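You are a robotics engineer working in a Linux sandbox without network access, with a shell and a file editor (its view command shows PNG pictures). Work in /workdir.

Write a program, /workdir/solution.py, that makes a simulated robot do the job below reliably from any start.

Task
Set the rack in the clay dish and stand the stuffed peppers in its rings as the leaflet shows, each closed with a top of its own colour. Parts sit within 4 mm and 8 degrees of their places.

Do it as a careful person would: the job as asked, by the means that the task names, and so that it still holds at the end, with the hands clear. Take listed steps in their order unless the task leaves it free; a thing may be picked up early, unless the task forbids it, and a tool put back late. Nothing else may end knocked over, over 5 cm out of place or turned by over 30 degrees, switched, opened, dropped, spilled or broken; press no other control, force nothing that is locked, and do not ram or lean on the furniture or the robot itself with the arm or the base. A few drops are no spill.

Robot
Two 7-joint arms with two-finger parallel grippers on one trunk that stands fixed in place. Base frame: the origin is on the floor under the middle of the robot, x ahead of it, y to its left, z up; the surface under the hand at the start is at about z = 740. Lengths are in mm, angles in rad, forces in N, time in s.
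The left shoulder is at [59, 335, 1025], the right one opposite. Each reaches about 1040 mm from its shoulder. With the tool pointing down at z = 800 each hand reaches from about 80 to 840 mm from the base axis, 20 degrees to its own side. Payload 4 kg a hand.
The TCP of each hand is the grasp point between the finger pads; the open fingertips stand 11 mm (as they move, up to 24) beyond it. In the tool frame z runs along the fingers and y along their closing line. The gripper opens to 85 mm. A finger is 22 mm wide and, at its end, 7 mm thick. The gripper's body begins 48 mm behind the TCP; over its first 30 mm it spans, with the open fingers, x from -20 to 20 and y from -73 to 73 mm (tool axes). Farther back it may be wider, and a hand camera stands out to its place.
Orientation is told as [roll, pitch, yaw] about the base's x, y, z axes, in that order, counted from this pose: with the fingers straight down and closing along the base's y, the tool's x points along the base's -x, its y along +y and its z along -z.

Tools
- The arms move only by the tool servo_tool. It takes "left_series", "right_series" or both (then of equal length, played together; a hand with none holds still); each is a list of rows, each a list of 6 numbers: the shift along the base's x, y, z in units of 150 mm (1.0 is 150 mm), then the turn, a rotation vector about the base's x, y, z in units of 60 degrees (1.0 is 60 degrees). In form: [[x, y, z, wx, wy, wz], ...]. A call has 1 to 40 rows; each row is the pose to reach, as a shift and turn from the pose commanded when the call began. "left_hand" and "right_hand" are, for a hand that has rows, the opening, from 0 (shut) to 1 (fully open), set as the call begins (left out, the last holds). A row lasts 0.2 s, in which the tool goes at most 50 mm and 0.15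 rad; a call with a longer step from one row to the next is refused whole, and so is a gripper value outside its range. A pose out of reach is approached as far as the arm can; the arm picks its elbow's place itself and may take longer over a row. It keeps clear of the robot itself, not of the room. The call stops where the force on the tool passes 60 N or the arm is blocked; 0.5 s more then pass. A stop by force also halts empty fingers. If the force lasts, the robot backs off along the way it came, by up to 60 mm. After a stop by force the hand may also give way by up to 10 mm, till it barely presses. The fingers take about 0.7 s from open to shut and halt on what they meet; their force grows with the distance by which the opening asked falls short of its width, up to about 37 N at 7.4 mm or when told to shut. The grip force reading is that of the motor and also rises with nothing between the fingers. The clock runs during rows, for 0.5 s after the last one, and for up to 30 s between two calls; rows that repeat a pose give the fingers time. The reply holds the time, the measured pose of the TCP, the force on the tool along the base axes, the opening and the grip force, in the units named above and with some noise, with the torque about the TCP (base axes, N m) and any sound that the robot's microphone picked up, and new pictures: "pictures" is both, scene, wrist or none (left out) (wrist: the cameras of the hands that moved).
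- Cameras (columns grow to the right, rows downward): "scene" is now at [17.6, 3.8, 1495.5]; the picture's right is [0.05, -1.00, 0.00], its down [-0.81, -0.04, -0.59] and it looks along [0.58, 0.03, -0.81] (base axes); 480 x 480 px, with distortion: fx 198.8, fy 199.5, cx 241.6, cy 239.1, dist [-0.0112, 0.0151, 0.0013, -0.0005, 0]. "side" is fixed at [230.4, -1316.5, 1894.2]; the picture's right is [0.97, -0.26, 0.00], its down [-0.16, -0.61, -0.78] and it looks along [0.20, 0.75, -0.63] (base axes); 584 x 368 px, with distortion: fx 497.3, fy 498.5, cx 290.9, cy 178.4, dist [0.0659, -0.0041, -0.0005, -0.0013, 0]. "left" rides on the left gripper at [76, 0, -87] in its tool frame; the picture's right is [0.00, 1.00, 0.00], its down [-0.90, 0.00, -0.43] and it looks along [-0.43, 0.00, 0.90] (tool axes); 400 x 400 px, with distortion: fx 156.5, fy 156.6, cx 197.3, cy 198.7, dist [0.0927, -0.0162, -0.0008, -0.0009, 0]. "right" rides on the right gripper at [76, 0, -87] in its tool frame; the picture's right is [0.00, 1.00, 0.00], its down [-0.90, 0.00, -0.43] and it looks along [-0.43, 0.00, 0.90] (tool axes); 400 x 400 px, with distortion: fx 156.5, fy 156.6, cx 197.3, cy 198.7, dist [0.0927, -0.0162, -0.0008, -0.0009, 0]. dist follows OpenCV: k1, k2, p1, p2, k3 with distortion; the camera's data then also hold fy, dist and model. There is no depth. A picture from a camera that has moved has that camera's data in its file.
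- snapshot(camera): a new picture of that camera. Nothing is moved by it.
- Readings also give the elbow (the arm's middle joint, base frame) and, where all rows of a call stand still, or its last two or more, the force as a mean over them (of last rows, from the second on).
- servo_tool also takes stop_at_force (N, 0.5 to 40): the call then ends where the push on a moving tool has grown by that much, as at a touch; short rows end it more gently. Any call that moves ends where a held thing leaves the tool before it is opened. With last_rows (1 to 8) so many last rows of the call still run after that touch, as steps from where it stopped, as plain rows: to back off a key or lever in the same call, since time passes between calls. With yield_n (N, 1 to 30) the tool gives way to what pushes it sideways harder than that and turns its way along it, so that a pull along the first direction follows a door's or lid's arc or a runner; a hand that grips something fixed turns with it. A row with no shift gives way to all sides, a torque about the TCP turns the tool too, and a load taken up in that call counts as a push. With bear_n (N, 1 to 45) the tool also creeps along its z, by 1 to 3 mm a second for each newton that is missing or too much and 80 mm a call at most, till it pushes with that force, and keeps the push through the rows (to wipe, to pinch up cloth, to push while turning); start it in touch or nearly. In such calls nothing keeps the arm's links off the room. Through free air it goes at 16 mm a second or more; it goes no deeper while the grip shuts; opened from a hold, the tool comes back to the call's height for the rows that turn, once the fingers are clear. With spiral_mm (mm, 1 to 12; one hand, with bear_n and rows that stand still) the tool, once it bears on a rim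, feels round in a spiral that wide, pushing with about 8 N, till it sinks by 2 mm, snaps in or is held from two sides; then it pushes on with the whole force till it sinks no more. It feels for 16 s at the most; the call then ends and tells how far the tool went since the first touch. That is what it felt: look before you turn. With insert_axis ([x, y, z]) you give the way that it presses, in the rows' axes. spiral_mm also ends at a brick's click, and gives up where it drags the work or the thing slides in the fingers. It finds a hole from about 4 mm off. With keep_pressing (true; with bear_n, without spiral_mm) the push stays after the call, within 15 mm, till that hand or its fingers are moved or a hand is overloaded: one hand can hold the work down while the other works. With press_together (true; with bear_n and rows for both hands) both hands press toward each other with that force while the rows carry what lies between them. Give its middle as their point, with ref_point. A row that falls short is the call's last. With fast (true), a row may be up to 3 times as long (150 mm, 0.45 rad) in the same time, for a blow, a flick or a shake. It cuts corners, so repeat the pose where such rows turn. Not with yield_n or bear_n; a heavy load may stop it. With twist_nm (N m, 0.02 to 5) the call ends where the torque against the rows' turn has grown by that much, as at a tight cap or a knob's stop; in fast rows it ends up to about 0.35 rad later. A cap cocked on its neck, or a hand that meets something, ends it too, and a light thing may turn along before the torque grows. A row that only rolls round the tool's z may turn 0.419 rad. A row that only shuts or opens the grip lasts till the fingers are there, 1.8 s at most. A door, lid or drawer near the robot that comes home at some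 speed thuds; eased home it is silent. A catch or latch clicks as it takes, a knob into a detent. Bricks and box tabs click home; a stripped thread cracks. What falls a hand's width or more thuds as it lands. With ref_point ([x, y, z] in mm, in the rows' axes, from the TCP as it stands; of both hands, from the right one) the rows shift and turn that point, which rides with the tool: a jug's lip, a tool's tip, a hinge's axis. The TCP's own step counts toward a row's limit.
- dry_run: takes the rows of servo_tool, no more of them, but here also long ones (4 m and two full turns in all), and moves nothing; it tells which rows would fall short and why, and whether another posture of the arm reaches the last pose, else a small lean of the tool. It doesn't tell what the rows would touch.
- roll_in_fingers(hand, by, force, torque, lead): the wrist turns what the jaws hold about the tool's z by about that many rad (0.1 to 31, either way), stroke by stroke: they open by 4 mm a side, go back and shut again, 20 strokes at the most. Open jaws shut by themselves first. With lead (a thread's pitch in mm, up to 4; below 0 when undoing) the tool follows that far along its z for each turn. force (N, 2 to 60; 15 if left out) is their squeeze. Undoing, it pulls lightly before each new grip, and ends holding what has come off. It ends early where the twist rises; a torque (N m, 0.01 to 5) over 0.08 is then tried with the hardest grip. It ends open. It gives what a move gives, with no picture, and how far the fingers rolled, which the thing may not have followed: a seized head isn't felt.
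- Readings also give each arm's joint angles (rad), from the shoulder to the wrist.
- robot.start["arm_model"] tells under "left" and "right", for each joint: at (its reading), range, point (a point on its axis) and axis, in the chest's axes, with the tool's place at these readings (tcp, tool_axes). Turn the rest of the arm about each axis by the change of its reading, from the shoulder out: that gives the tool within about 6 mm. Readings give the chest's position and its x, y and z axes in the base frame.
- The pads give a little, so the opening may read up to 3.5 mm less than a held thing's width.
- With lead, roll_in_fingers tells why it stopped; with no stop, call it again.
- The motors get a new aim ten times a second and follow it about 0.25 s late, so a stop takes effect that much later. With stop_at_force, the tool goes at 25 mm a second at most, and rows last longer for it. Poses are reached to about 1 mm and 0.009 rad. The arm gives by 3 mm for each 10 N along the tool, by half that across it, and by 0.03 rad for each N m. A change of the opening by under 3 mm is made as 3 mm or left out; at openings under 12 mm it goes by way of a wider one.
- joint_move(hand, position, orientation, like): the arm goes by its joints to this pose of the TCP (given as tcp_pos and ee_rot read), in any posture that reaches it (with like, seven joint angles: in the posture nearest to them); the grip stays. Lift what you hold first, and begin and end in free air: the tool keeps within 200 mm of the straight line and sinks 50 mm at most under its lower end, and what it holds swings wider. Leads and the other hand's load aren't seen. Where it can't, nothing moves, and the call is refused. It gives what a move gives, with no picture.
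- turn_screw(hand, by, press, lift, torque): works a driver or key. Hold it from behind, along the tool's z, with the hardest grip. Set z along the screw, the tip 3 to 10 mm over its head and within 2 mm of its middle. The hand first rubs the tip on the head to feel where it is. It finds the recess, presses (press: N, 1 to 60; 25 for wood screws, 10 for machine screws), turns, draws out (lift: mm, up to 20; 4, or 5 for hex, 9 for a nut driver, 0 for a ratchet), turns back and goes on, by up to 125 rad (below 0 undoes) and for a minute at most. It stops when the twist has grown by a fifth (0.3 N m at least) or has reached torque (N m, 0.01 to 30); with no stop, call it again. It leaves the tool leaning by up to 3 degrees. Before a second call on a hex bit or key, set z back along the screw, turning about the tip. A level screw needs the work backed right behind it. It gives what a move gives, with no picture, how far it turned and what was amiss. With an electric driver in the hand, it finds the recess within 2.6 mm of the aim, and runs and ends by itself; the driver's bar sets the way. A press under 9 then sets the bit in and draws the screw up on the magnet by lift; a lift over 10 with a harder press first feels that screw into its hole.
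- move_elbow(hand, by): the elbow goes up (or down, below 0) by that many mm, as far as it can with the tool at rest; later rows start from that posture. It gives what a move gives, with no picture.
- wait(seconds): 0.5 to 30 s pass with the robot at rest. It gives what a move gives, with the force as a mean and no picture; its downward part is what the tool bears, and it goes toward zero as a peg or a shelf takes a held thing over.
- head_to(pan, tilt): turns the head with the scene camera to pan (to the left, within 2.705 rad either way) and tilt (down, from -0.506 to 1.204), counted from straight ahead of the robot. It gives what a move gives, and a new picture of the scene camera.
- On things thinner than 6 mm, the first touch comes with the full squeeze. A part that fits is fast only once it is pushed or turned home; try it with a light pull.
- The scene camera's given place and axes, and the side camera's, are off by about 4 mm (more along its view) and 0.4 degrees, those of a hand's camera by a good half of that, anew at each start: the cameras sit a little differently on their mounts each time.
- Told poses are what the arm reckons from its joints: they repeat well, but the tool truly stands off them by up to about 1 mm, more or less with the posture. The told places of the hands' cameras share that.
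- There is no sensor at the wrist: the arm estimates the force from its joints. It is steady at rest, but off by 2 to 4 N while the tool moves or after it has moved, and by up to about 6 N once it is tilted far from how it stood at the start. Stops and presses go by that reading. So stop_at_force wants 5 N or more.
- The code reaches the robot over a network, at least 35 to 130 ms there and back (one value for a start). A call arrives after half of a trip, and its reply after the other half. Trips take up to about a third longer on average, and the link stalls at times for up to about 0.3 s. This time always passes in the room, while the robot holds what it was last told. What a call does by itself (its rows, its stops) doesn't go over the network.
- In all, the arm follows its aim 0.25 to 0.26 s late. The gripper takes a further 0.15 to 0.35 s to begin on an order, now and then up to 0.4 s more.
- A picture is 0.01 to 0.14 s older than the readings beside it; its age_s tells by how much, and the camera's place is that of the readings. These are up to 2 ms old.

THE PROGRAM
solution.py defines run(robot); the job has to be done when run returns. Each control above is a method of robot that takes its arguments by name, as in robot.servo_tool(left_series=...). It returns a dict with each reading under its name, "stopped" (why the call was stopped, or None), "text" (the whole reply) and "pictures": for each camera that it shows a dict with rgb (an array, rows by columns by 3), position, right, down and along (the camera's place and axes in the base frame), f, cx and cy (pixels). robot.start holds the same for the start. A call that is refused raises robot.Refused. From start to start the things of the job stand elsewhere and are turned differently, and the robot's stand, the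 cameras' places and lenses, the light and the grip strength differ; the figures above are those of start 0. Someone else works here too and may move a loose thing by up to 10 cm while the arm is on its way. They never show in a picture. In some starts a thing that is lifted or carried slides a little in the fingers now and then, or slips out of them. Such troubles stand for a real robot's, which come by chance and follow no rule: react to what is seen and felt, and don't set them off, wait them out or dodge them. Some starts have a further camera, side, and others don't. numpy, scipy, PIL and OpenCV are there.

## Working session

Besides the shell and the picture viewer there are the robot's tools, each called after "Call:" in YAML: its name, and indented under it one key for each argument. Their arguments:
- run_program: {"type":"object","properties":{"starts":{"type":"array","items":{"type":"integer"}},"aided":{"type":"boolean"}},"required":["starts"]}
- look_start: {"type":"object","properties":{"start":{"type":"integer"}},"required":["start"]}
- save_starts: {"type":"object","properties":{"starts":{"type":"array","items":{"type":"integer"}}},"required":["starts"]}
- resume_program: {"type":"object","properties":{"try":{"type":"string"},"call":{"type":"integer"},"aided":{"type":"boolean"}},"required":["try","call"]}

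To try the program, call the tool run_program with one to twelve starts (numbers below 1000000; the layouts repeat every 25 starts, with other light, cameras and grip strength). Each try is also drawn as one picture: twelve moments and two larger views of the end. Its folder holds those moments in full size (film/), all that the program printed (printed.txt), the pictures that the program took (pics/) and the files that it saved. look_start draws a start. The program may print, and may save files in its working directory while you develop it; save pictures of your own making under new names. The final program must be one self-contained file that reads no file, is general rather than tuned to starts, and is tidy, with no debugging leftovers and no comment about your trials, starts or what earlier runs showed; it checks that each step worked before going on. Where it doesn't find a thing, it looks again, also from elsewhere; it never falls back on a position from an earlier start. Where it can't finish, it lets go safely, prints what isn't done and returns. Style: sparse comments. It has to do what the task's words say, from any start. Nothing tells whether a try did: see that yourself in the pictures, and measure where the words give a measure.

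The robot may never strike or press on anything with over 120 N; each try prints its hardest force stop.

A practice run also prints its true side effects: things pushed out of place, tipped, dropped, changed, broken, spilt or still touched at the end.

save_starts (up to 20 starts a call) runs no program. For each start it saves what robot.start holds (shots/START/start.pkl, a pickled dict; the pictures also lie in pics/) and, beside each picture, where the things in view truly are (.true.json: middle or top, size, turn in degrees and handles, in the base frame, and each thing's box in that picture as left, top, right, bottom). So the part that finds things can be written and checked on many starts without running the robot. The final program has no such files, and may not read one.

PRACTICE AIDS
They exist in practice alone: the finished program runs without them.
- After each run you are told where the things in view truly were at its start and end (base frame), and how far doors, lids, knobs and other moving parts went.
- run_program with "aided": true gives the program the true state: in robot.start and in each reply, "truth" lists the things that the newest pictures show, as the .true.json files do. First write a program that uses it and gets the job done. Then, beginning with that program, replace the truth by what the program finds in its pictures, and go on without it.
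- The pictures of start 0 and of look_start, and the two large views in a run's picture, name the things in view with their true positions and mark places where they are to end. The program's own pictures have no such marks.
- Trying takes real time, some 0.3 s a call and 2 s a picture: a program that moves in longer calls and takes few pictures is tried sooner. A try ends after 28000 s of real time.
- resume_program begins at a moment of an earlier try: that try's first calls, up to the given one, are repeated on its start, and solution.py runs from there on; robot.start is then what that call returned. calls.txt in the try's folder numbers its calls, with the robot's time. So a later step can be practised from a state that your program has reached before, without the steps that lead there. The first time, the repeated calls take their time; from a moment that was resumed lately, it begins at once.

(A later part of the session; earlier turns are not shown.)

```bash
cd /workdir && cat src/c1_view.py src/c2_round.py
```

```text
# ---------------------------------------------------------------- cameras

# A hand camera's nominal pose in the tool frame; its columns are the picture's right, down and along.
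MOUNT = pose((75.8, 0, -87)) @ pitched(np.radians(-25.5)) @ yawed(np.pi / 2)

# Edges of the fully open gripper against the background, in the tool frame; the background is on their right.
OUTLINE = np.array([
    [8.85, 47.99, 10.95, 8.85, 42.34, 10.95], [7.96, 42.62, 10.95, -4.95, 42.58, 10.96],
    [-10.37, 42.62, 9.48, -10.38, 42.58, -23.47], [7.84, 55.59, -21.05, 7.84, 55.42, .81],
    [13.27, 47.03, -28.55, 13.27, 33.83, -43.46], [10.43, 14.09, -48.31, 10.42, 7.82, -48.33],
    [10.43, 6.3, -48.75, 10.43, .33, -50.31], [8.37, 19.54, -51.31, 8.37, 16.76, -49.98],
    [8.62, 24.05, -56., 8.62, 22.68, -54.24], [7.68, 66.53, -33.4, 7.68, 60.77, -31.23],
    [10.43, 16.42, -52.47, 10.43, 15.16, -49.9]]).reshape(-1, 2, 3)


def project(lens, T, points):
    """Pixels of the points in a camera at pose T; those out of its sight land far outside the picture."""
    local = (np.asarray(points, float) - T[:3, 3]) @ T[:3, :3]
    depth = np.maximum(local[..., 2], 1.)
    x, y = local[..., 0] / depth, local[..., 1] / depth
    k1, k2, p1, p2, k3 = lens.get('dist', np.zeros(5))
    r = np.minimum(x * x + y * y, 3.5)
    gain = 1 + r * (k1 + r * (k2 + r * k3))
    u = x * gain + 2 * p1 * np.clip(x * y, -2, 2) + p2 * (r + 2 * np.minimum(x * x, r))
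    v = y * gain + 2 * p2 * np.clip(x * y, -2, 2) + p1 * (r + 2 * np.minimum(y * y, r))
    return np.stack([u * lens['f'] + lens['cx'], v * lens.get('fy', lens['f']) + lens['cy']], -1).clip(-5e3, 5e3)


def sample(image, pixels):
    flat = np.asarray(pixels, np.float32).reshape(-1, pixels.shape[-2], 2)
    values = cv2.remap(image, flat, None, cv2.INTER_LINEAR, borderMode=cv2.BORDER_CONSTANT)
    return values.reshape(pixels.shape[:-1] + image.shape[2:])


def right_of(tangent):
    return unit(np.stack([-tangent[..., 1], tangent[..., 0]], -1))


def peak(response, steps):
    """Place and height of each row's peak."""
    best = response.argmax(1).clip(3, len(steps) - 4)
    near = response[np.arange(len(best))[:, None], best[:, None] + np.arange(-3, 4)]
    weight = (near - .7 * near[:, 3:4]).clip(0) + 1e-9
    return steps[best] + (steps[1] - steps[0]) * (weight @ np.arange(-3, 4)) / weight.sum(1), near[:, 3]


def calibrate(pictures):
    """How a hand camera truly sits relative to its told pose, from the outline of the open fingers."""
    edges = np.vstack([OUTLINE, OUTLINE[:, ::-1] * (1, -1, 1)])
    points = np.linspace(edges[:, 0], edges[:, 1], 6, axis=1).reshape(-1, 3)
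    ahead = points + .01 * np.repeat(edges[:, 1] - edges[:, 0], 6, 0)
    greys = [cv2.GaussianBlur(p['rgb'].mean(2).astype(np.float32), (0, 0), .7) for p in pictures]

    def mount(x):
        return pose(MOUNT[:3, 3] + x[:3], x[3:6] / 1000) @ pose(-MOUNT[:3, 3]) @ MOUNT

    x = np.zeros(7)
    for window in (12, 6, 3, 3):
        pixels = project(pictures[0], mount(x), points)
        normals = right_of(project(pictures[0], mount(x), ahead) - pixels)
        steps = np.arange(-window, window + .01, .25)
        rays = pixels[:, None] + steps[:, None] * normals[:, None]
        found = []
        for grey in greys:
            dark = sample(grey, rays - 2.5 * normals[:, None]) < 2 * np.median(grey[-40:-10, 180:220]) + 25
            rise = sample(grey, rays + .5 * normals[:, None]) - sample(grey, rays - .5 * normals[:, None])
            found.append(peak(rise * dark, steps))
        shift, strength = np.stack(found, 1)

        def misfit(x):
            off = ((project(pictures[0], mount(x), points) - pixels) * normals).sum(1) + x[6] - shift
            return np.r_[off[strength > 12] * 10 / window, x / (5, 5, 5, 8, 8, 8, 1)]

        x = least_squares(misfit, x, loss='cauchy').x
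    return inv(MOUNT) @ mount(x)


COLOURS = ('red', 'green', 'yellow')


def ramp(value, low, high):
    return np.clip((value - low) / (high - low), 0, 1)


def colour_maps(rgb):
    """How surely each pixel shows a colour in any shade, and each of COLOURS as vividly as a pepper does."""
    r, g, b = np.moveaxis(rgb + 3, -1, 0)
    red = ramp((g + 1.5 * abs(g - b)) / r, .7, .52)
    green = ramp(g / r, .98, 1.1) * ramp(b / g, .85, .72) * ramp(g, 18, 30)
    yellow = ramp((g - b) / r, .33, .46) * ramp(g / r - .25 * ramp(r, 200, 245), .92, .8) * ramp(r, 40, 70)
    olive = ramp(g / r, .82, 1.) * ramp(b / g, .85, .7) * ramp(r, 230, 190)
    sunlit = ramp(r, 238, 250) * ramp(g, 225, 245) * ramp((g - b) / r, .02, .4)
    hue = (g - b) / np.maximum(r - b, 1)
    clay = ramp(hue, .39, .32) * ramp(hue, .08, .15) * ramp(b / r, .85, .72)
    vivid = [red * ramp(b / r, .56, .42), green * ramp(b / g, .6, .47), yellow * ramp(hue, .48, .55)]
    return dict(red=red, green=green, yellow=np.maximum(yellow, sunlit), olive=olive, clay=clay), np.stack(vivid, -1)


def paint(canvas, pixels, value, corner=0):
    cv2.fillConvexPoly(canvas, np.round((cv2.convexHull(np.float32(pixels)) - corner) * 8).astype(np.int32), value, shift=3)


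class View:
    """A hand camera's picture, without the pixels that the hand hides."""

    def __init__(self, picture, correction, opening):
        self.lens = picture
        self.T = np.eye(4)
        self.T[:3] = np.array([picture[key] for key in ('right', 'down', 'along', 'position')]).T
        self.T = self.T @ correction
        self.eye = self.T[:3, 3]
        self.rgb = cv2.GaussianBlur(picture['rgb'].astype(np.float32), (0, 0), .6)
        self.maps, self.vivid = colour_maps(self.rgb)
        self.steel = (self.rgb[..., 2] + 4) / (self.rgb[..., 0] + 8)
        self.glare = self.rgb[..., :2].min(2) > 235
        self.clear = np.pad(np.ones(np.subtract(self.rgb.shape[:2], 4), np.float32), 2)
        for box, mirror in itertools.product(hand_boxes(opening + 1)[:5], (1, -1)):
            corners = np.array(list(itertools.product(*box))) * (1.1, mirror, 1)
            paint(self.clear, project(picture, MOUNT @ correction, corners), 0)

    def project(self, points):
        return project(self.lens, self.T, points)

    def pixel_size(self, point):
        return max((point - self.eye) @ self.T[:3, 2], 30) / self.lens['f']

    def shows(self, thing):
        """The part of the thing that lies in the picture and clear of the hand."""
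        return sample(self.clear, self.project(thing.hull[::5])).mean()


# ---------------------------------------------------------------- peppers and tops

STALK, BARE = 4, 5
PARTS = {'body': lathe(PEPPER), 'plug': lathe(PLUG, 16), 'disc': lathe(DISC), 'stem': lathe([(5.5, 16)] + STEM, 16),
         'dish': np.vstack([rounded_box(118 - inset, 106 - inset, 20, z, 300) for inset, z in ((1.5, 1), (0, 5), (0, 37), (1.5, 40))])}


def parts(view, thing):
    """The convex parts of a thing from back to front: name, label and points."""
    if thing.kind == 'dish':
        return [('dish', BARE, apply(thing.T, PARTS['dish']))]
    eye = apply(inv(thing.T), view.eye)
    label = COLOURS.index(thing.colour) + 1
    if thing.kind == 'top':
        order = [('plug', BARE), ('disc', label), ('stem', STALK)][::1 if eye[2] > 10 else -1]
        return [(name, mark, apply(thing.T, PARTS[name])) for name, mark in order]
    found = [('body', label, apply(thing.T, PARTS['body']))]
    if eye[2] - 60 > .35 * norm(eye[:2]):
        mouth = circle(19.1, 59.5, 36)
        mouth[(mouth[:, :2] * (eye - mouth)[:, :2]).sum(1) < 0, 2] = 56.
        found.append(('mouth', BARE, apply(thing.T, mouth)))
    return found


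def draw(view, things):
    """Label and distance pictures of the peppers and tops."""
    labels, depth = np.zeros(view.clear.shape, np.uint8), np.full(view.clear.shape, 1e4, np.float32)
    for thing in sorted((t for t in things if t.colour in COLOURS), key=lambda t: -norm(t.middle - view.eye)):
        if view.shows(thing) > 0:
            for _, label, points in parts(view, thing):
                paint(labels, view.project(points), label)
                paint(depth, view.project(points), float(norm(thing.middle - view.eye)))
    return labels, depth


def grown(mask, size):
    return cv2.dilate(mask.astype(np.uint8), cv2.getStructuringElement(cv2.MORPH_ELLIPSE, (2 * size + 1,) * 2)) > 0


class Sight:
    """A view together with the things already known to be in it."""

    def __init__(self, view, known):
        self.view = view
        labels, depth = draw(view, known)
        self.depth = cv2.erode(depth, np.ones((3, 3))) * view.clear
        self.spare = view.vivid * np.stack([~grown((labels == k + 1) | (labels == STALK), 2) for k in range(len(COLOURS))], -1)

    def overlap(self, thing):
        """Areas in mm2: where the thing should show its colours, where it does, and colour that spills round it."""
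        view, size = self.view, self.view.pixel_size(thing.middle)
        corner = np.round(view.project(thing.middle) - 75 / size).clip(0).astype(int)
        box = tuple(slice(corner[k], corner[k] + int(150 / size)) for k in (1, 0))
        seen = self.depth[box] > norm(thing.middle - view.eye)
        if not seen.any():
            return np.zeros(3)
        labels = np.zeros(seen.shape, np.uint8)
        for _, label, points in parts(view, thing):
            paint(labels, view.project(points), label, np.float32(corner))
        own = COLOURS.index(thing.colour)
        due = met = 0
        for label, shown in ((own + 1, view.vivid[box][..., own]), (STALK, view.maps['olive'][box])):
            core = cv2.blur(np.float32(labels == label), (5, 5)) ** 2 * (labels == label) * seen * ~view.glare[box]
            due, met = due + core.sum(), met + (core * cv2.dilate(shown, np.ones((3, 3)))).sum()
        around = grown(labels > 0, int(8 / size) + 1) & ~grown((labels > 0) & (labels != BARE), 1) & seen
        return np.array([due, met, self.spare[box][around, own].sum()]) * size ** 2

    def scan(self, points, normals, reach, margin):
        """Steps in pixels across the points, the pixels there, and whether nothing hides them."""
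        steps = np.arange(-round(2 * reach) - margin, round(2 * reach) + margin + 1) / 2
        rays = self.view.project(points)[:, None] + steps[:, None] * normals[:, None]
        return steps, rays, sample(self.depth, rays) > norm(points - self.view.eye)[:, None] - 15

    def borders(self, points, normals, colour, reach):
        """Where the colour ends, across each point of an outline."""
        steps, rays, seen = self.scan(points, normals, reach, 6)
        rgb, shade = sample(self.view.rgb, rays), sample(self.view.maps[colour], rays)
        light = rgb.sum(2) + 60
        tint = rgb / light[..., None]
        contrast = .4 * norm(rgb[:, 8:-4] - rgb[:, 4:-8]) / light[:, 6:-6] + norm(tint[:, 8:-4] - tint[:, 4:-8])
        inside = np.max([shade[:, k:k - 12] for k in (0, 2, 4)], 0)
        step = (inside - (shade[:, 10:-2] + shade[:, 12:]) / 2).clip(0)
        if colour == 'olive':
            pale = rgb[..., 2] / (rgb.max(2) + 5)
            step = np.maximum(step, inside * ramp(pale[:, 3:-9] - pale[:, 9:-3], 0, .1))
        response = contrast * step * (seen[:, 2:-10] & seen[:, 10:-2]) * np.exp(-.5 * (steps[6:-6] / reach) ** 2)
        offset, strength = peak(response, steps[6:-6])
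        keep = seen[:, len(steps) // 2]
        return points[keep], normals[keep], offset[keep], ramp(strength[keep], .008, .04)

    def wires(self, points, normals, reach, size):
        """Where a grey wire runs, across each point."""
        side = int(2 * (2.5 / size + 1.5))
        steps, rays, seen = self.scan(points, normals, reach, side)
        steel = cv2.blur(sample(self.view.steel, rays), (side // 2 | 1, 1))
        ridge = steel[:, side:-side] - np.maximum(steel[:, :-2 * side], steel[:, 2 * side:])
        response = ridge * (seen[:, :-2 * side] & seen[:, 2 * side:]) * np.exp(-.5 * (steps[side:-side] / reach) ** 2)
        offset, strength = peak(response, steps[side:-side])
        keep = seen[:, len(steps) // 2]
        return points[keep], normals[keep], offset[keep], ramp(strength[keep], .005, .035)

    def edges(self, thing, window):
        """Points of the thing's edges, their directions across in the picture, the offsets found and their weights."""
        view, size = self.view, self.view.pixel_size(thing.middle)
        reach = window / size + 2
        if thing.kind == 'rack':
            points = apply(thing.T, WIRES)
            along = view.project(apply(thing.T, WIRES + WIRE_WAYS)) - view.project(points)
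            return self.wires(points, right_of(along), reach, size)
        found = []
        for name, _, solid in parts(view, thing):
            points, normals = outline(view, solid, {'stem': 16, 'dish': 120}.get(name, 36))
            local = abs(apply(inv(thing.T), points))
            keep = local[:, 2] > 21 if name == 'stem' else local[:, 1] > 38 if name == 'dish' else local[:, 2] >= 0
            if name != 'plug' and keep.any():
                found.append(self.borders(points[keep], normals[keep] * (-1 if name == 'mouth' else 1),
                                          'olive' if name == 'stem' else thing.colour, reach))
        return [np.concatenate(column) for column in zip(*found)]


def outline(view, points, count):
    """Evenly spaced points on the outline of a convex part, and their outward directions in the picture."""
    pixels = view.project(points)
    order = cv2.convexHull(np.float32(pixels), returnPoints=False)[:, 0]
    order = np.r_[order, order[0]]
    run = np.r_[0, np.cumsum(norm(np.diff(pixels[order], axis=0)) + 1e-6)]
    at = (np.arange(count) + .5) * run[-1] / count
    chosen = np.stack([np.interp(at, run, points[order, k]) for k in range(3)], 1)
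    ring = view.project(chosen)
    return chosen, -right_of(np.roll(ring, -1, 0) - np.roll(ring, 1, 0))


def fit(thing, sights, windows, spread):
    """Moves the thing onto the edges that the pictures show; returns the share of its outline that found one.

    spread tells how far off it may be: sideways, in height, in tilt and in turn about the upright.
    A seventh unknown takes up the blur and glare that shift all edges alike.
    """
    stiffness = 1 / np.array([*spread, .6])[[0, 0, 1, 2, 2, 3, 4]] ** 2
    moved, support = np.zeros(7), 0.
    for window in windows:
        middle, rows = thing.middle, []
        for sight in sights:
            points, normals, offset, weight = sight.edges(thing, window)
            pixels = sight.view.project(points)
            slope = np.stack([((sight.view.project(points + e) - pixels) * normals).sum(1) for e in np.eye(3)], 1)
            size = 1 / (norm(slope) + 1e-6)
            rows.append(np.c_[unit(slope), np.cross(points - middle, unit(slope)), size, offset * size, weight,
                              np.hypot(.5, .45 * size)])
        rows = np.vstack(rows)
        if len(rows) < 6:
            return 0.
        J, (offset, weight, noise) = rows[:, :7], rows[:, 7:].T
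        change = np.zeros(7)
        for scale in (window / 2, window / 4, window / 6):
            error = offset - J @ change
            W = weight / noise ** 2 / (1 + (error / np.maximum(scale, noise)) ** 2) / 4
            change = np.linalg.solve((J.T * W) @ J + np.diag(stiffness), (J.T * W) @ offset - stiffness * moved)
        moved[:6] += change[:6]
        thing.T = pose(middle + change[:3], change[3:6]) @ pose(-middle) @ thing.T
        support = np.mean(weight * (abs(offset - J @ change) < 2.2 * noise))
    return support


def likeness(thing, sights):
    due, met, spill = np.sum([sight.overlap(thing) for sight in sights], 0)
    return met / (due + spill + 30)


def attitudes(kind):
    """Directions in which a loose pepper or top may point."""
    leans = (.7, 1.45, 2.3) if kind == 'pepper' else (.7, 1.4, 2.1)
    return [UP, -UP] + [apply(yawed(a) @ pitched(lean), UP) for lean in leans for a in np.arange(8) * np.pi / 4]


def explain(point, colour, kinds, sights):
    """The pepper or top that best explains a patch of colour at the point, and a mark for it."""
    best = (0., None)
    for kind in kinds:
        guesses = [Thing(kind, colour, axis_pose(point - axis * MIDDLES[kind], axis)) for axis in attitudes(kind)]
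        marks = [likeness(guess, sights[:4]) for guess in guesses]
        if max(marks) < .25:
            continue
        for k in {0, *np.argsort(marks)[-4:]}:
            support = fit(guesses[k], sights, (12, 8, 5, 3, 2), (20, 15, .5, 1))
            best = max(best, (.6 * likeness(guesses[k], sights) + .4 * support, guesses[k]), key=lambda pair: pair[0])
    return best


def search(views, known, wanted, low, high):
    """Things of the wanted kinds and colours within a box, besides the known ones; the likeliest come first."""
    grid = np.stack(np.meshgrid(*[np.arange(a, b, 7.) for a, b in zip(low, high)], indexing='ij'), -1).reshape(-1, 1, 3)
    pixels = [np.float32(view.project(grid)) for view in views]
    found = []
    for colour in {colour for _, colour in wanted}:
        kinds = [kind for kind in ('pepper', 'top') if (kind, colour) in wanted]
        untried, votes = np.ones(len(grid), bool), None
        for _ in range(25):
            if votes is None:
                sights = [Sight(view, known + [thing for _, thing in found]) for view in views]
                votes = vote(sights, pixels, grid, COLOURS.index(colour))
            point = grid[np.argmax(votes * untried), 0]
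            if (votes * untried).max() < .3:
                break
            near = sorted((s for s in sights if s.view.shows(Thing('top', colour, pose(point))) > .5),
                          key=lambda s: norm(s.view.eye - point))
            mark, thing = explain(point, colour, kinds, near[:6]) if len(near) > 1 else (0, None)
            untried &= norm((grid[:, 0] - point) * (1, 1, .5)) > 22
            if mark > .5 and all(norm(thing.middle - other.middle) > 22 for other in known + [t for _, t in found] if other.colour in COLOURS):
                found.append((mark, thing))
                votes = None
    return sorted(found, key=lambda pair: -pair[0])


def vote(sights, pixels, grid, channel):
    """How well the pictures agree that something of the colour, not yet known, is at each grid point."""
    total = count = 0
    for sight, at in zip(sights, pixels):
        view, rows = sight.view, at.reshape(-1, 2)
        blur = 7 * view.lens['f'] / (view.eye[2] - BOARD)
        spare = cv2.GaussianBlur(sight.spare[..., channel] * view.clear, (0, 0), blur)
        seen = map_coordinates(sight.depth, rows.T[::-1], order=0) > norm(grid[:, 0] - view.eye)
        total, count = total + seen * np.sqrt(map_coordinates(spare, rows.T[::-1], order=0)), count + seen
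    return total / (count + .7) * (count > 1)
```

```bash
cd /workdir && cat src/c3_big.py src/d_arm.py src/p1.py
```

```text
# ---------------------------------------------------------------- dish and rack

CELL = 3.


def stencil(kind, yaw):
    """The dish or the rack from above: one layer for each cue, zero in sum."""
    def layer(shapes, width):
        canvas = np.zeros((121, 121), np.uint8)
        pixels = [np.round((apply(yawed(yaw), shape)[:, 1::-1] / CELL + 60) * 8).astype(np.int32) for shape in shapes]
        for shape in pixels:
            if width:
                cv2.polylines(canvas, [shape], True, 255, width, cv2.LINE_AA, 3)
            else:
                cv2.fillConvexPoly(canvas, shape, 255, cv2.LINE_AA, 3)
        sharp = cv2.GaussianBlur(np.float32(canvas), (0, 0), .7)
        sharp -= cv2.GaussianBlur(sharp, (0, 0), 3 if width == 1 else 5)
        return sharp / abs(sharp).sum()

    if kind == 'dish':
        return [layer([rounded_box(118, 106, 20, 0, 300), rounded_box(132, 33, 2, 0, 300)], 0)]
    return [layer(LOOPS, 1), layer([line((x, -20, 0), (x, 20, 0), 100) for x in (-109, 109)], 4)]


def cues(kind, view):
    """What marks the dish or the rack in a picture, and how far above the foot."""
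    if kind == 'dish':
        return [(view.maps['clay'], 40)]
    light = np.log(view.rgb.max(2) + 10)
    wire = cv2.morphologyEx(view.steel, cv2.MORPH_TOPHAT, np.ones((7, 7)))
    grip = ramp(cv2.morphologyEx(light, cv2.MORPH_BLACKHAT, np.ones((23, 23))), .2, .7) * ramp(view.steel, .55, .75)
    return [(ramp(wire, .02, .12), RING_HEIGHT), (.25 * grip, 69)]


def find_large(kind, views, known, low, high):
    """The dish or the rack with its foot within a box, and the share of its edges that the pictures show."""
    xs, ys = (np.arange(a - 150, b + 150, CELL) for a, b in zip(low[:2], high[:2]))
    plane = np.stack(np.meshgrid(xs, ys, [0.], indexing='ij'), -1)[:, :, 0]
    layers = [cues(kind, view) for view in views]
    stencils = [(yaw, stencil(kind, yaw)) for yaw in np.radians(np.arange(0, 180, 3))]
    guesses = []
    for z in np.arange(low[2], high[2] + 1, 6 if kind == 'rack' else 12):
        flats = []
        for k, (_, height) in enumerate(layers[0]):
            pixels = [view.project(plane + (z + height) * UP) for view in views]
            weights = [sample(view.clear, at) * (300 / norm(plane + z * UP - view.eye)) ** 4 for view, at in zip(views, pixels)]
            total = sum(sample(layer[k][0], at) * weight for layer, at, weight in zip(layers, pixels, weights))
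            flats.append(np.float32(total / (sum(weights) + .02)))
        for yaw, kernels in stencils:
            match = sum(cv2.filter2D(flat, -1, kernel) for flat, kernel in zip(flats, kernels))[50:-50, 50:-50]
            i, j = np.unravel_index(match.argmax(), match.shape)
            guesses.append((match[i, j], (xs[i + 50], ys[j + 50], z), yaw))
    sights, tried, best = [Sight(view, known) for view in views], [], (0., None)
    for _, at, yaw in sorted(guesses, reverse=True):
        if len(tried) < 6 and all(norm(np.subtract(at, a)) > 10 or abs(wrap(2 * (yaw - b))) > .3 for a, b in tried):
            tried.append((at, yaw))
            thing = Thing(kind, 'clay' if kind == 'dish' else 'wire', pose(at) @ yawed(yaw))
            near = sorted((s for s in sights if s.view.shows(thing) > .4), key=lambda s: norm(s.view.eye - at))[:4]
            if near:
                best = max(best, (fit(thing, near, (10, 8, 6, 4, 3, 2), (15, 15, .15, .15)), thing), key=lambda pair: pair[0])
    return best


# ---------------------------------------------------------------- arms

WRIST, UPPER_ARM, FOREARM = 309.4, 420.8, 314.4


def hand_pose(at, azimuth, lean):
    """Fingers down and leaning towards the azimuth, with the camera on that side."""
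    return pose(at) @ yawed(azimuth) @ pitched(-lean) @ FLIP


def swing_and_twist(T):
    down = T[:3, 2]
    swing = unit(np.cross(-UP, down)) * np.arccos(np.clip(-down[2], -1, 1))
    return swing, heading((pose(turn=-swing) @ T)[:3, 0])


class Arm:
    def __init__(self, robot, name):
        self.robot, self.name = robot, name
        self.side = 1 if name == 'left' else -1
        model = robot.start['arm_model'][name]
        self.shoulder = np.array(model['point'][1]) + robot.start['chest position']
        self.read(robot.start)
        self.aim = self.T
        roll = robot.start[name + '_joint angles'][6] * np.sign(np.dot(model['axis'][6], UP))
        self.twist = self.twist_near(self.T, roll)
        self.asked = 85.

    def read(self, reply):
        self.reply = reply
        self.T = pose(reply[self.name + '_tcp_pos'], Rotation.from_euler('xyz', reply[self.name + '_ee_rot']).as_rotvec())
        self.T = self.T @ np.diag([-1., 1., -1., 1.])
        self.opening = reply[self.name + '_opening']
        self.squeeze = reply[self.name + '_finger_force']

    def twist_near(self, T, roll=0.):
        """The hand's turn about the upright, counted so that the last joint stays near that roll."""
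        straight = heading(T[:3, 3] - self.shoulder) + roll
        return straight + wrap(swing_and_twist(T)[1] - straight)

    def strain(self, T):
        """How awkward a pose is for the arm; infinite if out of reach."""
        arm = T[:3, 3] - WRIST * T[:3, 2] - self.shoulder
        length = norm(arm)
        if not 275 < length < 722 or arm[0] < 60:
            return np.inf
        along = (UPPER_ARM ** 2 - FOREARM ** 2 + length ** 2) / (2 * length)
        elbow = unit(arm) * along + unit(UP - unit(arm) * unit(arm)[2]) * np.sqrt(UPPER_ARM ** 2 - along ** 2)
        bend = np.arccos(np.clip(unit(arm - elbow) @ T[:3, 2], -1, 1))
        roll = abs(wrap(swing_and_twist(T)[1] - heading(arm)))
        if bend > 1.95 or roll > 2.5:
            return np.inf
        return .3 * roll ** 2 + (max(length - 670, 0) / 40) ** 2 + (max(330 - length, 0) / 40) ** 2 + (max(.45 - bend, 0) / .2) ** 2

    def path(self, goals, step):
        poses, start, twist = [], self.aim, self.twist
        for goal in goals:
            swings = swing_and_twist(start)[0], swing_and_twist(goal)[0]
            turn = self.twist_near(goal) - twist
            shift = goal[:3, 3] - start[:3, 3]
            count = int(max(norm(shift) / step, np.hypot(norm(swings[1] - swings[0]), turn) / .125)) + 1
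            for k in np.arange(1, count + 1) / count:
                poses.append(pose(start[:3, 3] + k * shift, swings[0] + k * (swings[1] - swings[0])) @ yawed(twist + k * turn) @ FLIP)
            start, twist = goal, twist + turn
        return poses

    def rows(self, poses):
        return [[float(v) for v in (*(T[:3, 3] - self.aim[:3, 3]) / 150,
                                    *Rotation.from_matrix(T[:3, :3] @ self.aim[:3, :3].T).as_rotvec() / (np.pi / 3))] for T in poses]

    def reaches(self, *goals):
        rows = self.rows(self.path(goals, 150)[:-1][::3][:39] + [goals[-1]])
        try:
            return 'fall short' not in self.robot.dry_run(**{self.name + '_series': rows})['text']
        except self.robot.Refused:
            return True

    def go(self, *goals, step=45., grip=None, rest=0, **options):
        """Moves through the goals and tells whether the hand got there."""
        poses = self.path(goals or [self.aim], step)
        poses += poses[-1:] * rest
        if grip is not None:
            self.asked = float(np.clip(grip, 0, 85))
            options[self.name + '_hand'] = self.asked / 85
        pictures = options.pop('pictures', 'none')
        while poses:
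            part, poses = poses[:22], poses[22:]
            self.read(self.robot.servo_tool(**{self.name + '_series': self.rows(part)}, **options,
                                            pictures='none' if poses else pictures))
            arrived = not self.reply['stopped'] and norm(self.T[:3, 3] - part[-1][:3, 3]) < 4
            self.aim = part[-1] if arrived else self.T
            self.twist += wrap(swing_and_twist(self.aim)[1] - self.twist)
            if not arrived:
                return False
        return True


import pickle
_f=open('log.txt','w');LOG=[]
def log(*a): _f.write(' '.join(str(np.round(x,2)) if isinstance(x,(np.ndarray,float)) else str(x) for x in a)+'\n');_f.flush()
GRIPS={'pepper':dict(h=47,over=12,width=47.5,wide=66,free=58),'top':dict(h=28,over=7.5,width=9.6,wide=36,free=25)}
def grasp(kind,lean):
    g=GRIPS[kind]
    return hand_pose((0,0,g['h']),0,lean)@pose((0,0,g['over']-fingertip(g['width'])))
class Job:
    def __init__(s,robot):
        s.robot=robot;s.arms=[Arm(robot,'left'),Arm(robot,'right')];s.truth={}
        s.note('start',robot.start,None)
    def note(s,tag,reply,thing):
        d={k:v for k,v in reply.items() if k not in('text','pictures')}
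        d['pictures']={n:{**c,'rgb':cv2.imencode('.png',c['rgb'])[1]} for n,c in reply.get('pictures',{}).items()}
        d['tag']=tag;d['thing']=thing and (thing.kind,thing.colour,thing.T.copy());LOG.append(d)
        s.tr=reply.get('truth',[])
    def tpose(s,t,kind):
        c=np.array(t['centre']);return pose(c-UP*t['size'][2]/2,UP*np.radians(t['yaw']))
    def name(s,th): return {'pepper':f'stuffed {th.colour} pepper','top':f'{th.colour} pepper top','rack':'pepper rack','dish':'clay dish'}[th.kind]
    def upd(s,th):
        c=[t for t in s.tr if t['name']==s.name(th) and not any(o is not th and s.name(o)==t['name'] and norm(s.tpose(t,0)[:3,3]-o.T[:3,3])<12 for o in s.things)]
        if not c: log('   unseen',th);return 1e3
        t=min(c,key=lambda t:norm(s.tpose(t,0)[:3,3]-th.T[:3,3]));T=s.tpose(t,0);d=T[:3,3]-th.T[:3,3]
        if norm(d)>2.5 or t['tilt']>3: log('   !!',LOG[-1]['tag'],th,'off',d,'tilt',t['tilt'],'at',t['centre'])
        th.T=T;th.tilt=t['tilt'];return norm(d)
    def go(s,arm,*g,tag=None,thing=None,**kw):
        t0=arm.reply['t']
        ok=arm.go(*g,pictures='wrist' if tag else 'none',**kw)
        e=arm.T[:3,3]-(g[-1] if g else arm.aim)[:3,3]
        log(arm.name[0],tag,'t',arm.reply['t'],'err',e,'op',arm.opening,arm.squeeze,'F',arm.reply[arm.name+'_wrist_force'],arm.reply['stopped'] or '','' if ok else 'NOT THERE '+arm.reply['text'][-200:].replace('\n','|')*(not arm.reply['stopped']))
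        if tag: s.note(tag,arm.reply,thing)
        return ok
    def park(s,arm): s.go(arm,hand_pose((430,480*arm.side,1000),.3*arm.side,.1))
    def cloud(s,but,near):
        P=np.vstack([t.hull for t in s.things if t not in but]);return P[norm((P-near)[:,:2])<170]
    def cost(s,arm,T,op,P,rise):
        c=max(arm.strain(T),arm.strain(raised(T,rise)))
        if not np.isfinite(c): return c
        gap=min(hand_gap(raised(T,h),op,P) for h in(0,18))
        return c+(np.inf if gap<1.5 else (max(9-gap,0)/3)**2)
    def plan(s,th,target):
        g=GRIPS[th.kind];P1=s.cloud([th],th.middle);P2=s.cloud([th],target[:3,3]);out=[]
        for arm in s.arms:
            for lean in(.5,.35,.2,0,.65,.8):
                G=grasp(th.kind,lean);A=np.arange(-12,12)*np.pi/12
                pk=min(((s.cost(arm,th.T@yawed(a)@G,g['wide'],P1,100),a) for a in A))
                pl=min(((s.cost(arm,target@yawed(a)@G,g['free'],P2,70),a) for a in A))
                out.append((pk[0]+pl[0]+4*(lean-.48)**2,arm.side,lean,pk[1],pl[1],arm))
        return min(out)
    def plan_rack(s):
        out=[];r,d=s.rack,s.dish;P1=s.cloud([r],r.middle);P2=s.cloud([r],d.middle)
        hull=r.hull[HULLS['rack'][:,2]>26]
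        for arm,b,side,lean,k in itertools.product(s.arms,range(0,360,60),(-1,1),(0,.15,.3,.4),(0,1)):
            G=hand_pose(ring_place(b)/2+UP*RING_HEIGHT,np.radians(b)+side*np.pi/2,lean)@pose((0,0,9-fingertip(26.4)))
            tg=raised(d.T,DISH_FLOOR)@yawed(k*np.pi)
            c=s.cost(arm,r.T@G,50,np.vstack([P1,hull]),70)+s.cost(arm,tg@G,50,P2,60)+6*lean**2
            out.append((c,len(out),arm,G,k))
        return min(out)
    def survey(s):
        s.things=[];seen={}
        def add():
            for t in s.tr: seen[(t['name'],tuple(t['centre']))]=t
        add()
        for arm in s.arms:
            s.go(arm,hand_pose((450,260*arm.side,1000),0,.1),tag='survey');add()
            s.go(arm,hand_pose((640,200*arm.side,1000),0,.45),tag='survey');add()
            s.go(arm,hand_pose((620,400*arm.side,1000),0,.45),tag='survey');add()
            s.park(arm)
        r=s.robot.snapshot(camera='scene');s.note('scene',r,None);add()
        for t in seen.values():
            w=t['name'].split()
            kc=('pepper',w[1]) if w[0]=='stuffed' else ('top',w[0]) if w[-1]=='top' else ('rack','wire') if w[-1]=='rack' else ('dish','clay') if w[-1]=='dish' else None
            if kc:
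                th=Thing(*kc,s.tpose(t,0));th.tilt=t['tilt'];s.things.append(th)
                if kc[0] in('rack','dish'): setattr(s,kc[0],th)
        log(len(s.things),'things')
    def held(s,arm,th,G):
        th.T=arm.T@inv(G);d=s.upd(th)
        return d
    def do_rack(s):
        r,d=s.rack,s.dish
        c,_,arm,G,k=s.plan_rack();log('RACK',c,arm.name)
        if not np.isfinite(c): return False
        s.go(arm,hand_pose(d.middle+(-100,0,170),0,.45),tag='dish',thing=d);s.upd(d)
        s.go(arm,hand_pose(r.middle+(-110,0,150),0,.45),tag='look1',thing=r);s.upd(r)
        c,_,arm,G,k=s.plan_rack()
        s.go(arm,raised(r.T@G,75),tag='look2',thing=r,grip=50)
        if s.upd(r)>5: return None
        s.go(arm,raised(r.T@G,20),r.T@G,step=20,tag='pre',thing=r)
        if s.upd(r)>5: s.go(arm,raised(arm.aim,100));return None
        s.go(arm,grip=0,rest=5)
        s.go(arm,raised(arm.aim,60),step=20,tag='lift',thing=r)
        if s.held(arm,r,G)>25: s.go(arm,raised(arm.aim,60),grip=50,tag='lost',thing=r);s.upd(r);return None
        tg=lambda:raised(d.T,DISH_FLOOR)@yawed(k*np.pi)
        s.go(arm,raised(tg()@G,50),step=30,tag='aim',thing=r);s.upd(d)
        if s.held(arm,r,G)>25: s.go(arm,raised(arm.aim,60),grip=50,tag='lost',thing=r);s.upd(r);return None
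        s.go(arm,raised(tg()@G,40),tag='over',thing=r);s.held(arm,r,G)
        s.go(arm,raised(tg()@G,-2),step=4,stop_at_force=6,tag='down',thing=r);s.held(arm,r,G)
        s.go(arm,grip=50,rest=4)
        s.go(arm,raised(arm.aim,100),step=25,tag='after',thing=r);r.T=tg();s.upd(r)
        s.park(arm);return True
    def carry(s,th,target):
        c,_,lean,a1,a2,arm=s.plan(th,target());g=GRIPS[th.kind];log('CARRY',th,th.T[:3,3],c,arm.name,lean,a1,a2)
        if not np.isfinite(c): return False
        if s.busy not in(None,arm): s.park(s.busy)
        s.busy=arm
        G=grasp(th.kind,lean);pick=th.T@yawed(a1)@G
        side=pose(pick[:3,1]*45-unit(pick[:3,0]*(1,1,0))*45)
        s.go(arm,side@raised(pick,130),tag='look1',thing=th,grip=g['wide'])
        if s.upd(th)>15: return None
        s.go(arm,raised(pick,65),tag='look2',thing=th)
        if s.upd(th)>3 and th.tilt<12: return None
        if th.tilt>=12: s.go(arm,raised(pick,130));return False
        pick=th.T@yawed(a1)@G
        s.go(arm,pick,step=22,tag='pre',thing=th)
        if s.upd(th)>5: s.go(arm,raised(arm.aim,100));return None
        if th.kind=='top': s.go(arm,grip=16,rest=3);s.go(arm,grip=7,rest=4)
        else: s.go(arm,grip=43,rest=5)
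        def lost():
            if s.held(arm,th,G)>25 :
                s.go(arm,pose((-50,0,30))@arm.aim,grip=g['wide'],tag='lost',thing=th);s.upd(th);return True
        s.go(arm,raised(pick,(850 if th.kind=='pepper' else 860)-th.T[2,3]),step=30,tag='lift',thing=th)
        if lost(): return None
        place=lambda:target()@yawed(a2)@G
        up=(850 if th.kind=='pepper' else 860)-target()[2,3]
        s.go(arm,pose(-unit(place()[:3,0]*(1,1,0))*75)@raised(place(),up),tag='aim',thing=th)
        if lost(): return None
        for o in s.placed: s.upd(o)
        s.go(arm,raised(place(),up),raised(place(),35 if th.kind=='pepper' else 20),step=25,tag='over',thing=th)
        if lost(): return None
        s.go(arm,raised(place(),-1.5),step=4,stop_at_force=5);th.T=target()
        s.go(arm,grip=g['free'],rest=3)
        s.go(arm,raised(arm.aim,100 if th.kind=='pepper' else 70),step=30,tag='after',thing=th);s.upd(th)
        s.placed.append(th);return True
    def run(s):
        s.survey();s.busy=None
        for _ in range(3):
            ok=s.do_rack()
            if ok is not None: break
        if not ok: return
        s.placed=[s.rack,s.dish];seats=[]
        for kind in('pepper','top'):
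            for k,(col,b) in enumerate(PATTERN):
                if kind=='top' and seats[k] is None: continue
                tg=(lambda:s.rack.T@pose(ring_place(b))) if kind=='pepper' else (lambda:raised(seats[k].T,TOP_SEAT))
                c=[t for t in s.things if t.kind==kind and t.colour==col and t not in s.placed and not hasattr(t,'skip')]
                th=min(c,key=lambda t:norm(t.middle-tg()[:3,3]))
                for _ in range(4):
                    ok=s.carry(th,tg)
                    if ok is not None: break
                if not ok: th.skip=1;log('   !! SKIP',th)
                if kind=='pepper': seats.append(th if ok else None)
        s.go(s.busy,hand_pose(s.dish.middle+(-100,0,170),0,.45),tag='final')
        s.park(s.busy)
def run(robot):
    try: Job(robot).run()
    finally: pickle.dump(LOG,open('log.pkl','wb'))
```

```bash
cd /workdir && cat dev.py data.py mont.py; cat /tmp/t1.py /tmp/t3.py /tmp/t6.py
```

```text
import sys,os,pickle,time
sys.path.insert(0,'/workdir')
from data import *
from mont import mont
for _f in sorted(glob.glob('/workdir/src/[a-c]*.py')): exec(compile(open(_f).read(),_f,'exec'))
def told(c):
    T=np.eye(4);T[:3]=np.array([c['right'],c['down'],c['along'],c['position']]).T;return T
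def fixes(L): return {h:calibrate([d['pictures'][h] for d in L[:7] if h in d['pictures']]) for h in('left','right')}
def tkind(t):
    w=t['name'].split()
    return ('pepper',w[1]) if w[0]=='stuffed' else ('top',w[0]) if w[-1]=='top' else ('rack','wire') if w[-1]=='rack' else ('dish','clay') if w[-1]=='dish' else None
def tpose(t): return pose(np.array(t['centre'])-UP*t['size'][2]/2,UP*np.radians(t['yaw']))
def mkview(d,F):
    h=hand(d);return View(d['pictures'][h],F[h],d[h+'_opening'])
def survey_views(L,F):
    return [View(L[0]['pictures'][h],F[h],85) for h in F]+[mkview(d,F) for d in L if d['tag']=='survey']
def truths(ds):
    return list({(t['name'],tuple(t['centre'])):t for d in ds for t in d['truth'] if tkind(t)}.values())
def boxmid(th): return apply(th.T,(0,0,{'pepper':30,'top':17.5,'rack':38.5,'dish':20}[th.kind]))
def cmp(th,T):
    c=[t for t in T if tkind(t)==(th.kind,th.colour)]
    if not c: return np.full(3,999.),0,None
    t=min(c,key=lambda t:norm(boxmid(th)-t['centre']));return boxmid(th)-t['centre'],np.degrees(tilt(th.T))-t['tilt'],t
def overlay(view,things,scale=2,crop=None):
    im=cv2.resize(view.lens['rgb'][:,:,::-1],None,fx=scale,fy=scale,interpolation=cv2.INTER_CUBIC)
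    im=(im*(.6+.4*cv2.resize(view.clear,None,fx=scale,fy=scale))[...,None]+(1-cv2.resize(view.clear,None,fx=scale,fy=scale))[...,None]*[60,0,0]).astype(np.uint8)
    for th in things:
        if th.colour in COLOURS:
            for n,l,p in parts(view,th):
                u=cv2.convexHull(np.float32((view.project(p)+.5)*scale-.5));cv2.polylines(im,[np.round(u*8).astype(np.int32)],True,(255,255,0),1,cv2.LINE_AA,3)
        else:
            for u in (view.project(th.hull)+.5)*scale-.5: cv2.circle(im,tuple(np.round(u*8).astype(int).tolist()),5,(255,0,255),-1,cv2.LINE_AA,3)
    if crop is not None:
        u=(view.project(crop[0])*scale).astype(int);r=int(crop[1]*scale);im=np.pad(im,((r,r),(r,r),(0,0)));u=u.clip(0,400*scale);im=im[u[1]:u[1]+2*r,u[0]:u[0]+2*r]
    return im
import pickle,cv2,numpy as np,glob
np.set_printoptions(precision=2,suppress=True,linewidth=200)
def run(name):
    L=pickle.load(open(f'/workdir/runs/{name}/log.pkl','rb'))
    for d in L:
        for c in d['pictures'].values(): c['rgb']=cv2.imdecode(c['rgb'],1)
    return L
RUNS=['011_start0']+[f'012_start{s}' for s in range(1,12)]
def hand(d): return next(h for h in('left','right') if h in d['pictures'])
def bgr(d): return d['pictures'][hand(d)]['rgb'][:,:,::-1].copy()
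import cv2,numpy as np,sys
def mont(files,out,cols=2,scale=2,rot=True,crop=None):
    ims=[]
    for f in files:
        i=cv2.imread(f) if isinstance(f,str) else f
        if crop: i=i[crop[0]:crop[1],crop[2]:crop[3]]
        if rot: i=i[::-1,::-1]
        i=cv2.resize(i,None,fx=scale,fy=scale,interpolation=cv2.INTER_CUBIC)
        if isinstance(f,str): cv2.putText(i,f.split('/')[-1][:-4],(5,15),0,0.5,(255,255,0),1)
        ims.append(i)
    H=max(i.shape[0] for i in ims);W=max(i.shape[1] for i in ims)
    ims=[np.pad(i,((0,H-i.shape[0]),(0,W-i.shape[1]),(0,0))) for i in ims]
    while len(ims)%cols: ims.append(np.zeros_like(ims[0]))
    cv2.imwrite(out,np.vstack([np.hstack(ims[k:k+cols]) for k in range(0,len(ims),cols)]))
import sys;sys.path.insert(0,'/workdir')
from dev import *
W={(k,c) for k in('pepper','top') for c in COLOURS}
for s in map(int,sys.argv[1:]):
    L=run(RUNS[s]);F=fixes(L);V=survey_views(L,F);T=truths(L[:8]);t0=time.time()
    found=search(V,[],W,(380,-640,748),(950,720,795))
    good=[];bad=[];used=set()
    for m,th in found:
        e,dt,t=cmp(th,T)
        if norm(e)<12:
            good.append((m,norm(e),abs(dt)));used.add(id(t))
            if norm(e)>3 or abs(dt)>7 or m<.7: print('    ',th,round(m,2),e,round(dt),t['tilt'],t['centre'])
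        else: bad.append(f'{th} {m:.2f} {np.round(th.middle)}')
    g=np.array(good);print(s,'%.1fs'%(time.time()-t0),len(good),'min mark %.2f'%g[:,0].min(),'err',g[:,1:].mean(0),'false',bad,'missed',[(t['name'],t['centre']) for t in T if id(t) not in used and tkind(t)[1] in COLOURS])
import sys;sys.path.insert(0,'/workdir')
from dev import *
from collections import defaultdict
R=defaultdict(list);rng=np.random.default_rng(0);t0=time.time();n=0;bad=0
for s in range(12):
    L=run(RUNS[s]);F=fixes(L);SV=survey_views(L,F);T0s=truths(L[:8])
    for i,d in enumerate(L):
        if d['tag']!='look2' or d['thing'][1] not in COLOURS: continue
        kind,col,T0=d['thing'];tr=truths([d]);th=Thing(kind,col,T0);e,_,t=cmp(th,tr)
        if norm(e)>2 or norm(cmp(th,T0s)[0])>2: continue
        mk=lambda T:[Thing(*tkind(x),tpose(x)) for x in T if tkind(x)[1] in COLOURS and norm(np.subtract(x['centre'],t['centre']))>5]
        ob=[v for v in SV if v.shows(th)>.9 and .45<norm((v.eye-th.middle)[:2])/(v.eye[2]-770)<1.2][:2]
        if len(ob)<2: continue
        S=[Sight(v,mk(T0s)) for v in ob]+[Sight(mkview(d,F),mk(tr))]
        m,g=explain(th.middle+rng.normal(0,3,3),col,[kind],S);n+=1
        if g is None: print(s,i,'NONE',th);continue
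        e,dt,_=cmp(g,[t]);R[kind,col if t['tilt']<3 else 'tilted'].append([m,*e,dt])
        if norm(e[:2])>2.5 or abs(e[2])>4 or abs(dt)>9 or m<.65:
            bad+=1
            if bad<15: print(s,i,th,round(m,2),e,round(dt),t['tilt'])
for k,v in sorted(R.items()): v=np.array(v);print(k,len(v),'mean',v.mean(0),'sd',v.std(0))
print(bad,n,(time.time()-t0)/n)
import sys;sys.path.insert(0,'/workdir')
from dev import *
def rep(m,th,T):
    e,dt,t=cmp(th,T);return '%.2f %s yaw %.1f tilt %.1f'%(m,e,(np.degrees(heading(th.T[:3,0]))-t['yaw']+90)%180-90,dt)
for s in range(12):
    L=run(RUNS[s]);F=fixes(L);V=survey_views(L,F);T=truths(L[:8]);t0=time.time()
    print(s,*[k+' '+rep(*find_large(k,V,[],(450,-450,740),(920,650,752)),T) for k in('dish','rack')],'%.1f'%(time.time()-t0))
```

View /workdir/start0/pics/000_scene.png

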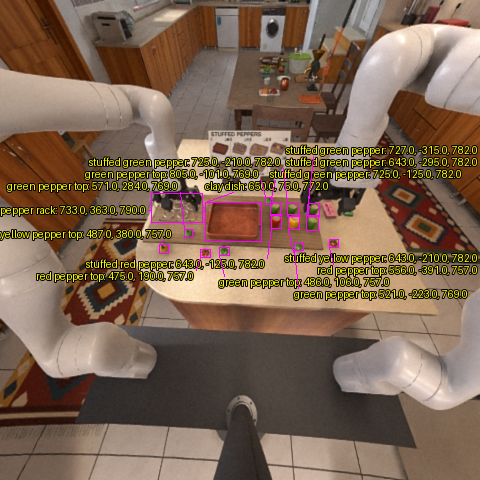

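```bash
cd /workdir && ls runs runs/012_start1 | head -50; (python /tmp/t1.py 0 1 2 3 4 5 > /tmp/o1.txt & python /tmp/t1.py 6 7 8 9 10 11 > /tmp/o2.txt; wait); cat /tmp/o1.txt /tmp/o2.txt
```

```text
runs:
002_start1
003_start0
006_start0
007_start0
008_start0
008_start100
008_start25
008_start50
008_start75
009_start0
009_start25
010_start0
011_start0
012_start1
012_start10
012_start11
012_start2
012_start3
012_start4
012_start5
012_start6
012_start7
012_start8
012_start9

runs/012_start1:
calls.txt
film
film.png
log.pkl
log.txt
pics
printed.txt
solution.py
     red pepper 0.7 [0.6  0.7  2.05] 4 0 [809.0, -326.0, 782.0]
0 10.3s 14 min mark 0.70 err [1.51 2.42] false ['green top 0.56 [ 795. -507.  764.]', 'red top 0.56 [927. 143. 793.]', 'green top 0.55 [ 751. -518.  760.]', 'red top 0.54 [919.  90. 794.]'] missed []
     green top 0.94 [0.78 2.08 0.22] 12 0 [468.0, -132.0, 757.0]
     green top 0.92 [-0.58  0.13 -3.14] -1 41 [506.0, 513.0, 763.0]
1 9.5s 14 min mark 0.77 err [1.51 2.43] false ['red pepper 0.59 [549. 602. 735.]', 'red top 0.57 [931. 272. 776.]', 'red top 0.57 [907. 229. 794.]', 'red pepper 0.52 [469. 584. 745.]', 'red top 0.50 [810. 574. 746.]'] missed []
     green top 0.95 [ 3.8   0.42 -2.64] -1 41 [505.0, 471.0, 763.0]
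     red top 0.91 [ 2.14  0.15 -3.02] 1 30 [502.0, 348.0, 762.0]
     yellow pepper 0.8 [ 1.74 -0.8  -5.32] 2 0 [643.0, -210.0, 782.0]
     red pepper 0.71 [ 3.23 -1.74  0.69] 7 0 [769.0, -332.0, 782.0]
     green pepper 0.69 [ 0.29 -1.55 -1.49] 1 0 [705.0, -239.0, 782.0]
2 10.1s 14 min mark 0.69 err [2.72 2.27] false ['green top 0.57 [ 797. -509.  763.]', 'red top 0.56 [919. 217. 795.]', 'yellow top 0.56 [928. 182. 780.]', 'red top 0.55 [912. 165. 794.]', 'green top 0.54 [ 755. -521.  759.]'] missed []
     yellow pepper 0.84 [-0.32  4.01 -1.82] 4 0 [645.0, -109.0, 782.0]
     red pepper 0.7 [2.66 0.01 3.18] 8 0 [725.0, -295.0, 782.0]
3 8.7s 14 min mark 0.70 err [2.03 2.39] false ['red top 0.56 [920. 217. 787.]', 'red top 0.56 [905. 178. 791.]', 'green top 0.50 [ 773. -522.  755.]'] missed []
     yellow top 0.96 [-0.27  0.93 -5.94] 4 0 [471.0, 164.0, 757.0]
     green top 0.93 [ 0.95  3.94 -4.4 ] 15 0 [475.0, 261.0, 757.0]
     red top 0.9 [-0.33  1.98 -2.63] 2 0 [553.0, 366.0, 769.0]
     yellow pepper 0.78 [ 2.51  2.69 -4.62] 3 0 [643.0, -260.0, 782.0]
     red pepper 0.7 [ 1.49  1.41 -0.92] 1 0 [685.0, -358.0, 782.0]
4 7.0s 14 min mark 0.70 err [3.1  2.71] false ['red top 0.52 [946.  78. 788.]'] missed []
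     green pepper 0.91 [-0.36  0.87 -4.44] 20 83 [699.0, -431.0, 762.0]
5 9.4s 14 min mark 0.74 err [1.99 4.76] false ['green top 0.56 [ 801. -568.  758.]', 'green top 0.52 [ 824. -571.  756.]'] missed []
6 7.3s 14 min mark 0.73 err [1.59 2.5 ] false ['red top 0.59 [931. 354. 793.]', 'red top 0.54 [925. 326. 789.]'] missed []
     red top 0.94 [ 0.1  -0.78 -5.44] 4 0 [469.0, 245.0, 757.0]
     green top 0.92 [-0.19  1.3  -3.29] 2 0 [491.0, 447.0, 757.0]
7 10.1s 14 min mark 0.75 err [2.1  2.58] false ['red top 0.55 [906. 201. 792.]', 'red top 0.54 [903. 140. 791.]', 'yellow top 0.52 [926. 161. 769.]'] missed []
     green top 0.95 [ 0.71  0.61 -3.55] 1 30 [501.0, -76.0, 762.0]
     yellow pepper 0.84 [ 1.06  0.57 -3.17] 2 0 [643.0, -110.0, 782.0]
8 9.2s 14 min mark 0.73 err [2.2  1.78] false ['red top 0.59 [925. 301. 785.]', 'green top 0.51 [913. 271. 800.]'] missed []
     yellow top 0.95 [-0.21 -1.48 -2.76] 3 0 [491.0, 327.0, 757.0]
     green top 0.94 [ 0.47  1.2  -4.17] 1 0 [525.0, 550.0, 769.0]
     yellow pepper 0.71 [ 3.08 -0.33 -5.52] 4 0 [817.0, -208.0, 782.0]
     red pepper 0.7 [-0.64 -0.14 -0.22] 1 0 [734.0, -211.0, 782.0]
     green pepper 0.67 [ 1.54  1.4  -1.84] 2 0 [643.0, -195.0, 782.0]
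9 8.3s 14 min mark 0.67 err [1.89 1.59] false ['red top 0.57 [903. 214. 792.]', 'red top 0.57 [487. 622. 741.]', 'red top 0.53 [906. 155. 790.]'] missed []
     green top 0.94 [ 0.83  0.81 -4.48] -1 34 [503.0, 349.0, 762.0]
     yellow top 0.92 [ 0.63  0.29 -3.17] 1 0 [558.0, 266.0, 769.0]
     red top 0.86 [-0.36 -0.52 -3.33] 3 0 [496.0, 189.0, 757.0]
10 10.2s 14 min mark 0.71 err [1.93 2.63] false ['green top 0.57 [ 750. -605.  752.]', 'red pepper 0.51 [ 764. -508.  760.]'] missed []
     green top 0.93 [ 1.38 -0.31 -2.75] 0 0 [482.0, -6.0, 757.0]
     green top 0.9 [ 0.55 -2.17  0.11] 14 0 [475.0, 183.0, 757.0]
     green top 0.89 [ 1.29  2.08 -2.46] 2 0 [585.0, 577.0, 769.0]
     red top 0.89 [ 0.97 -1.67 -2.42] -1 12 [502.0, -182.0, 760.0]
     green pepper 0.86 [ 2.93 -1.37 -1.75] 1 0 [844.0, -206.0, 782.0]
11 9.7s 14 min mark 0.76 err [2.6  2.81] false ['green top 0.59 [ 798. -410.  762.]', 'red top 0.57 [926. 292. 778.]', 'red top 0.54 [908. 256. 789.]', 'yellow top 0.53 [925. 270. 777.]', 'red top 0.53 [542. 634. 741.]'] missed []
```

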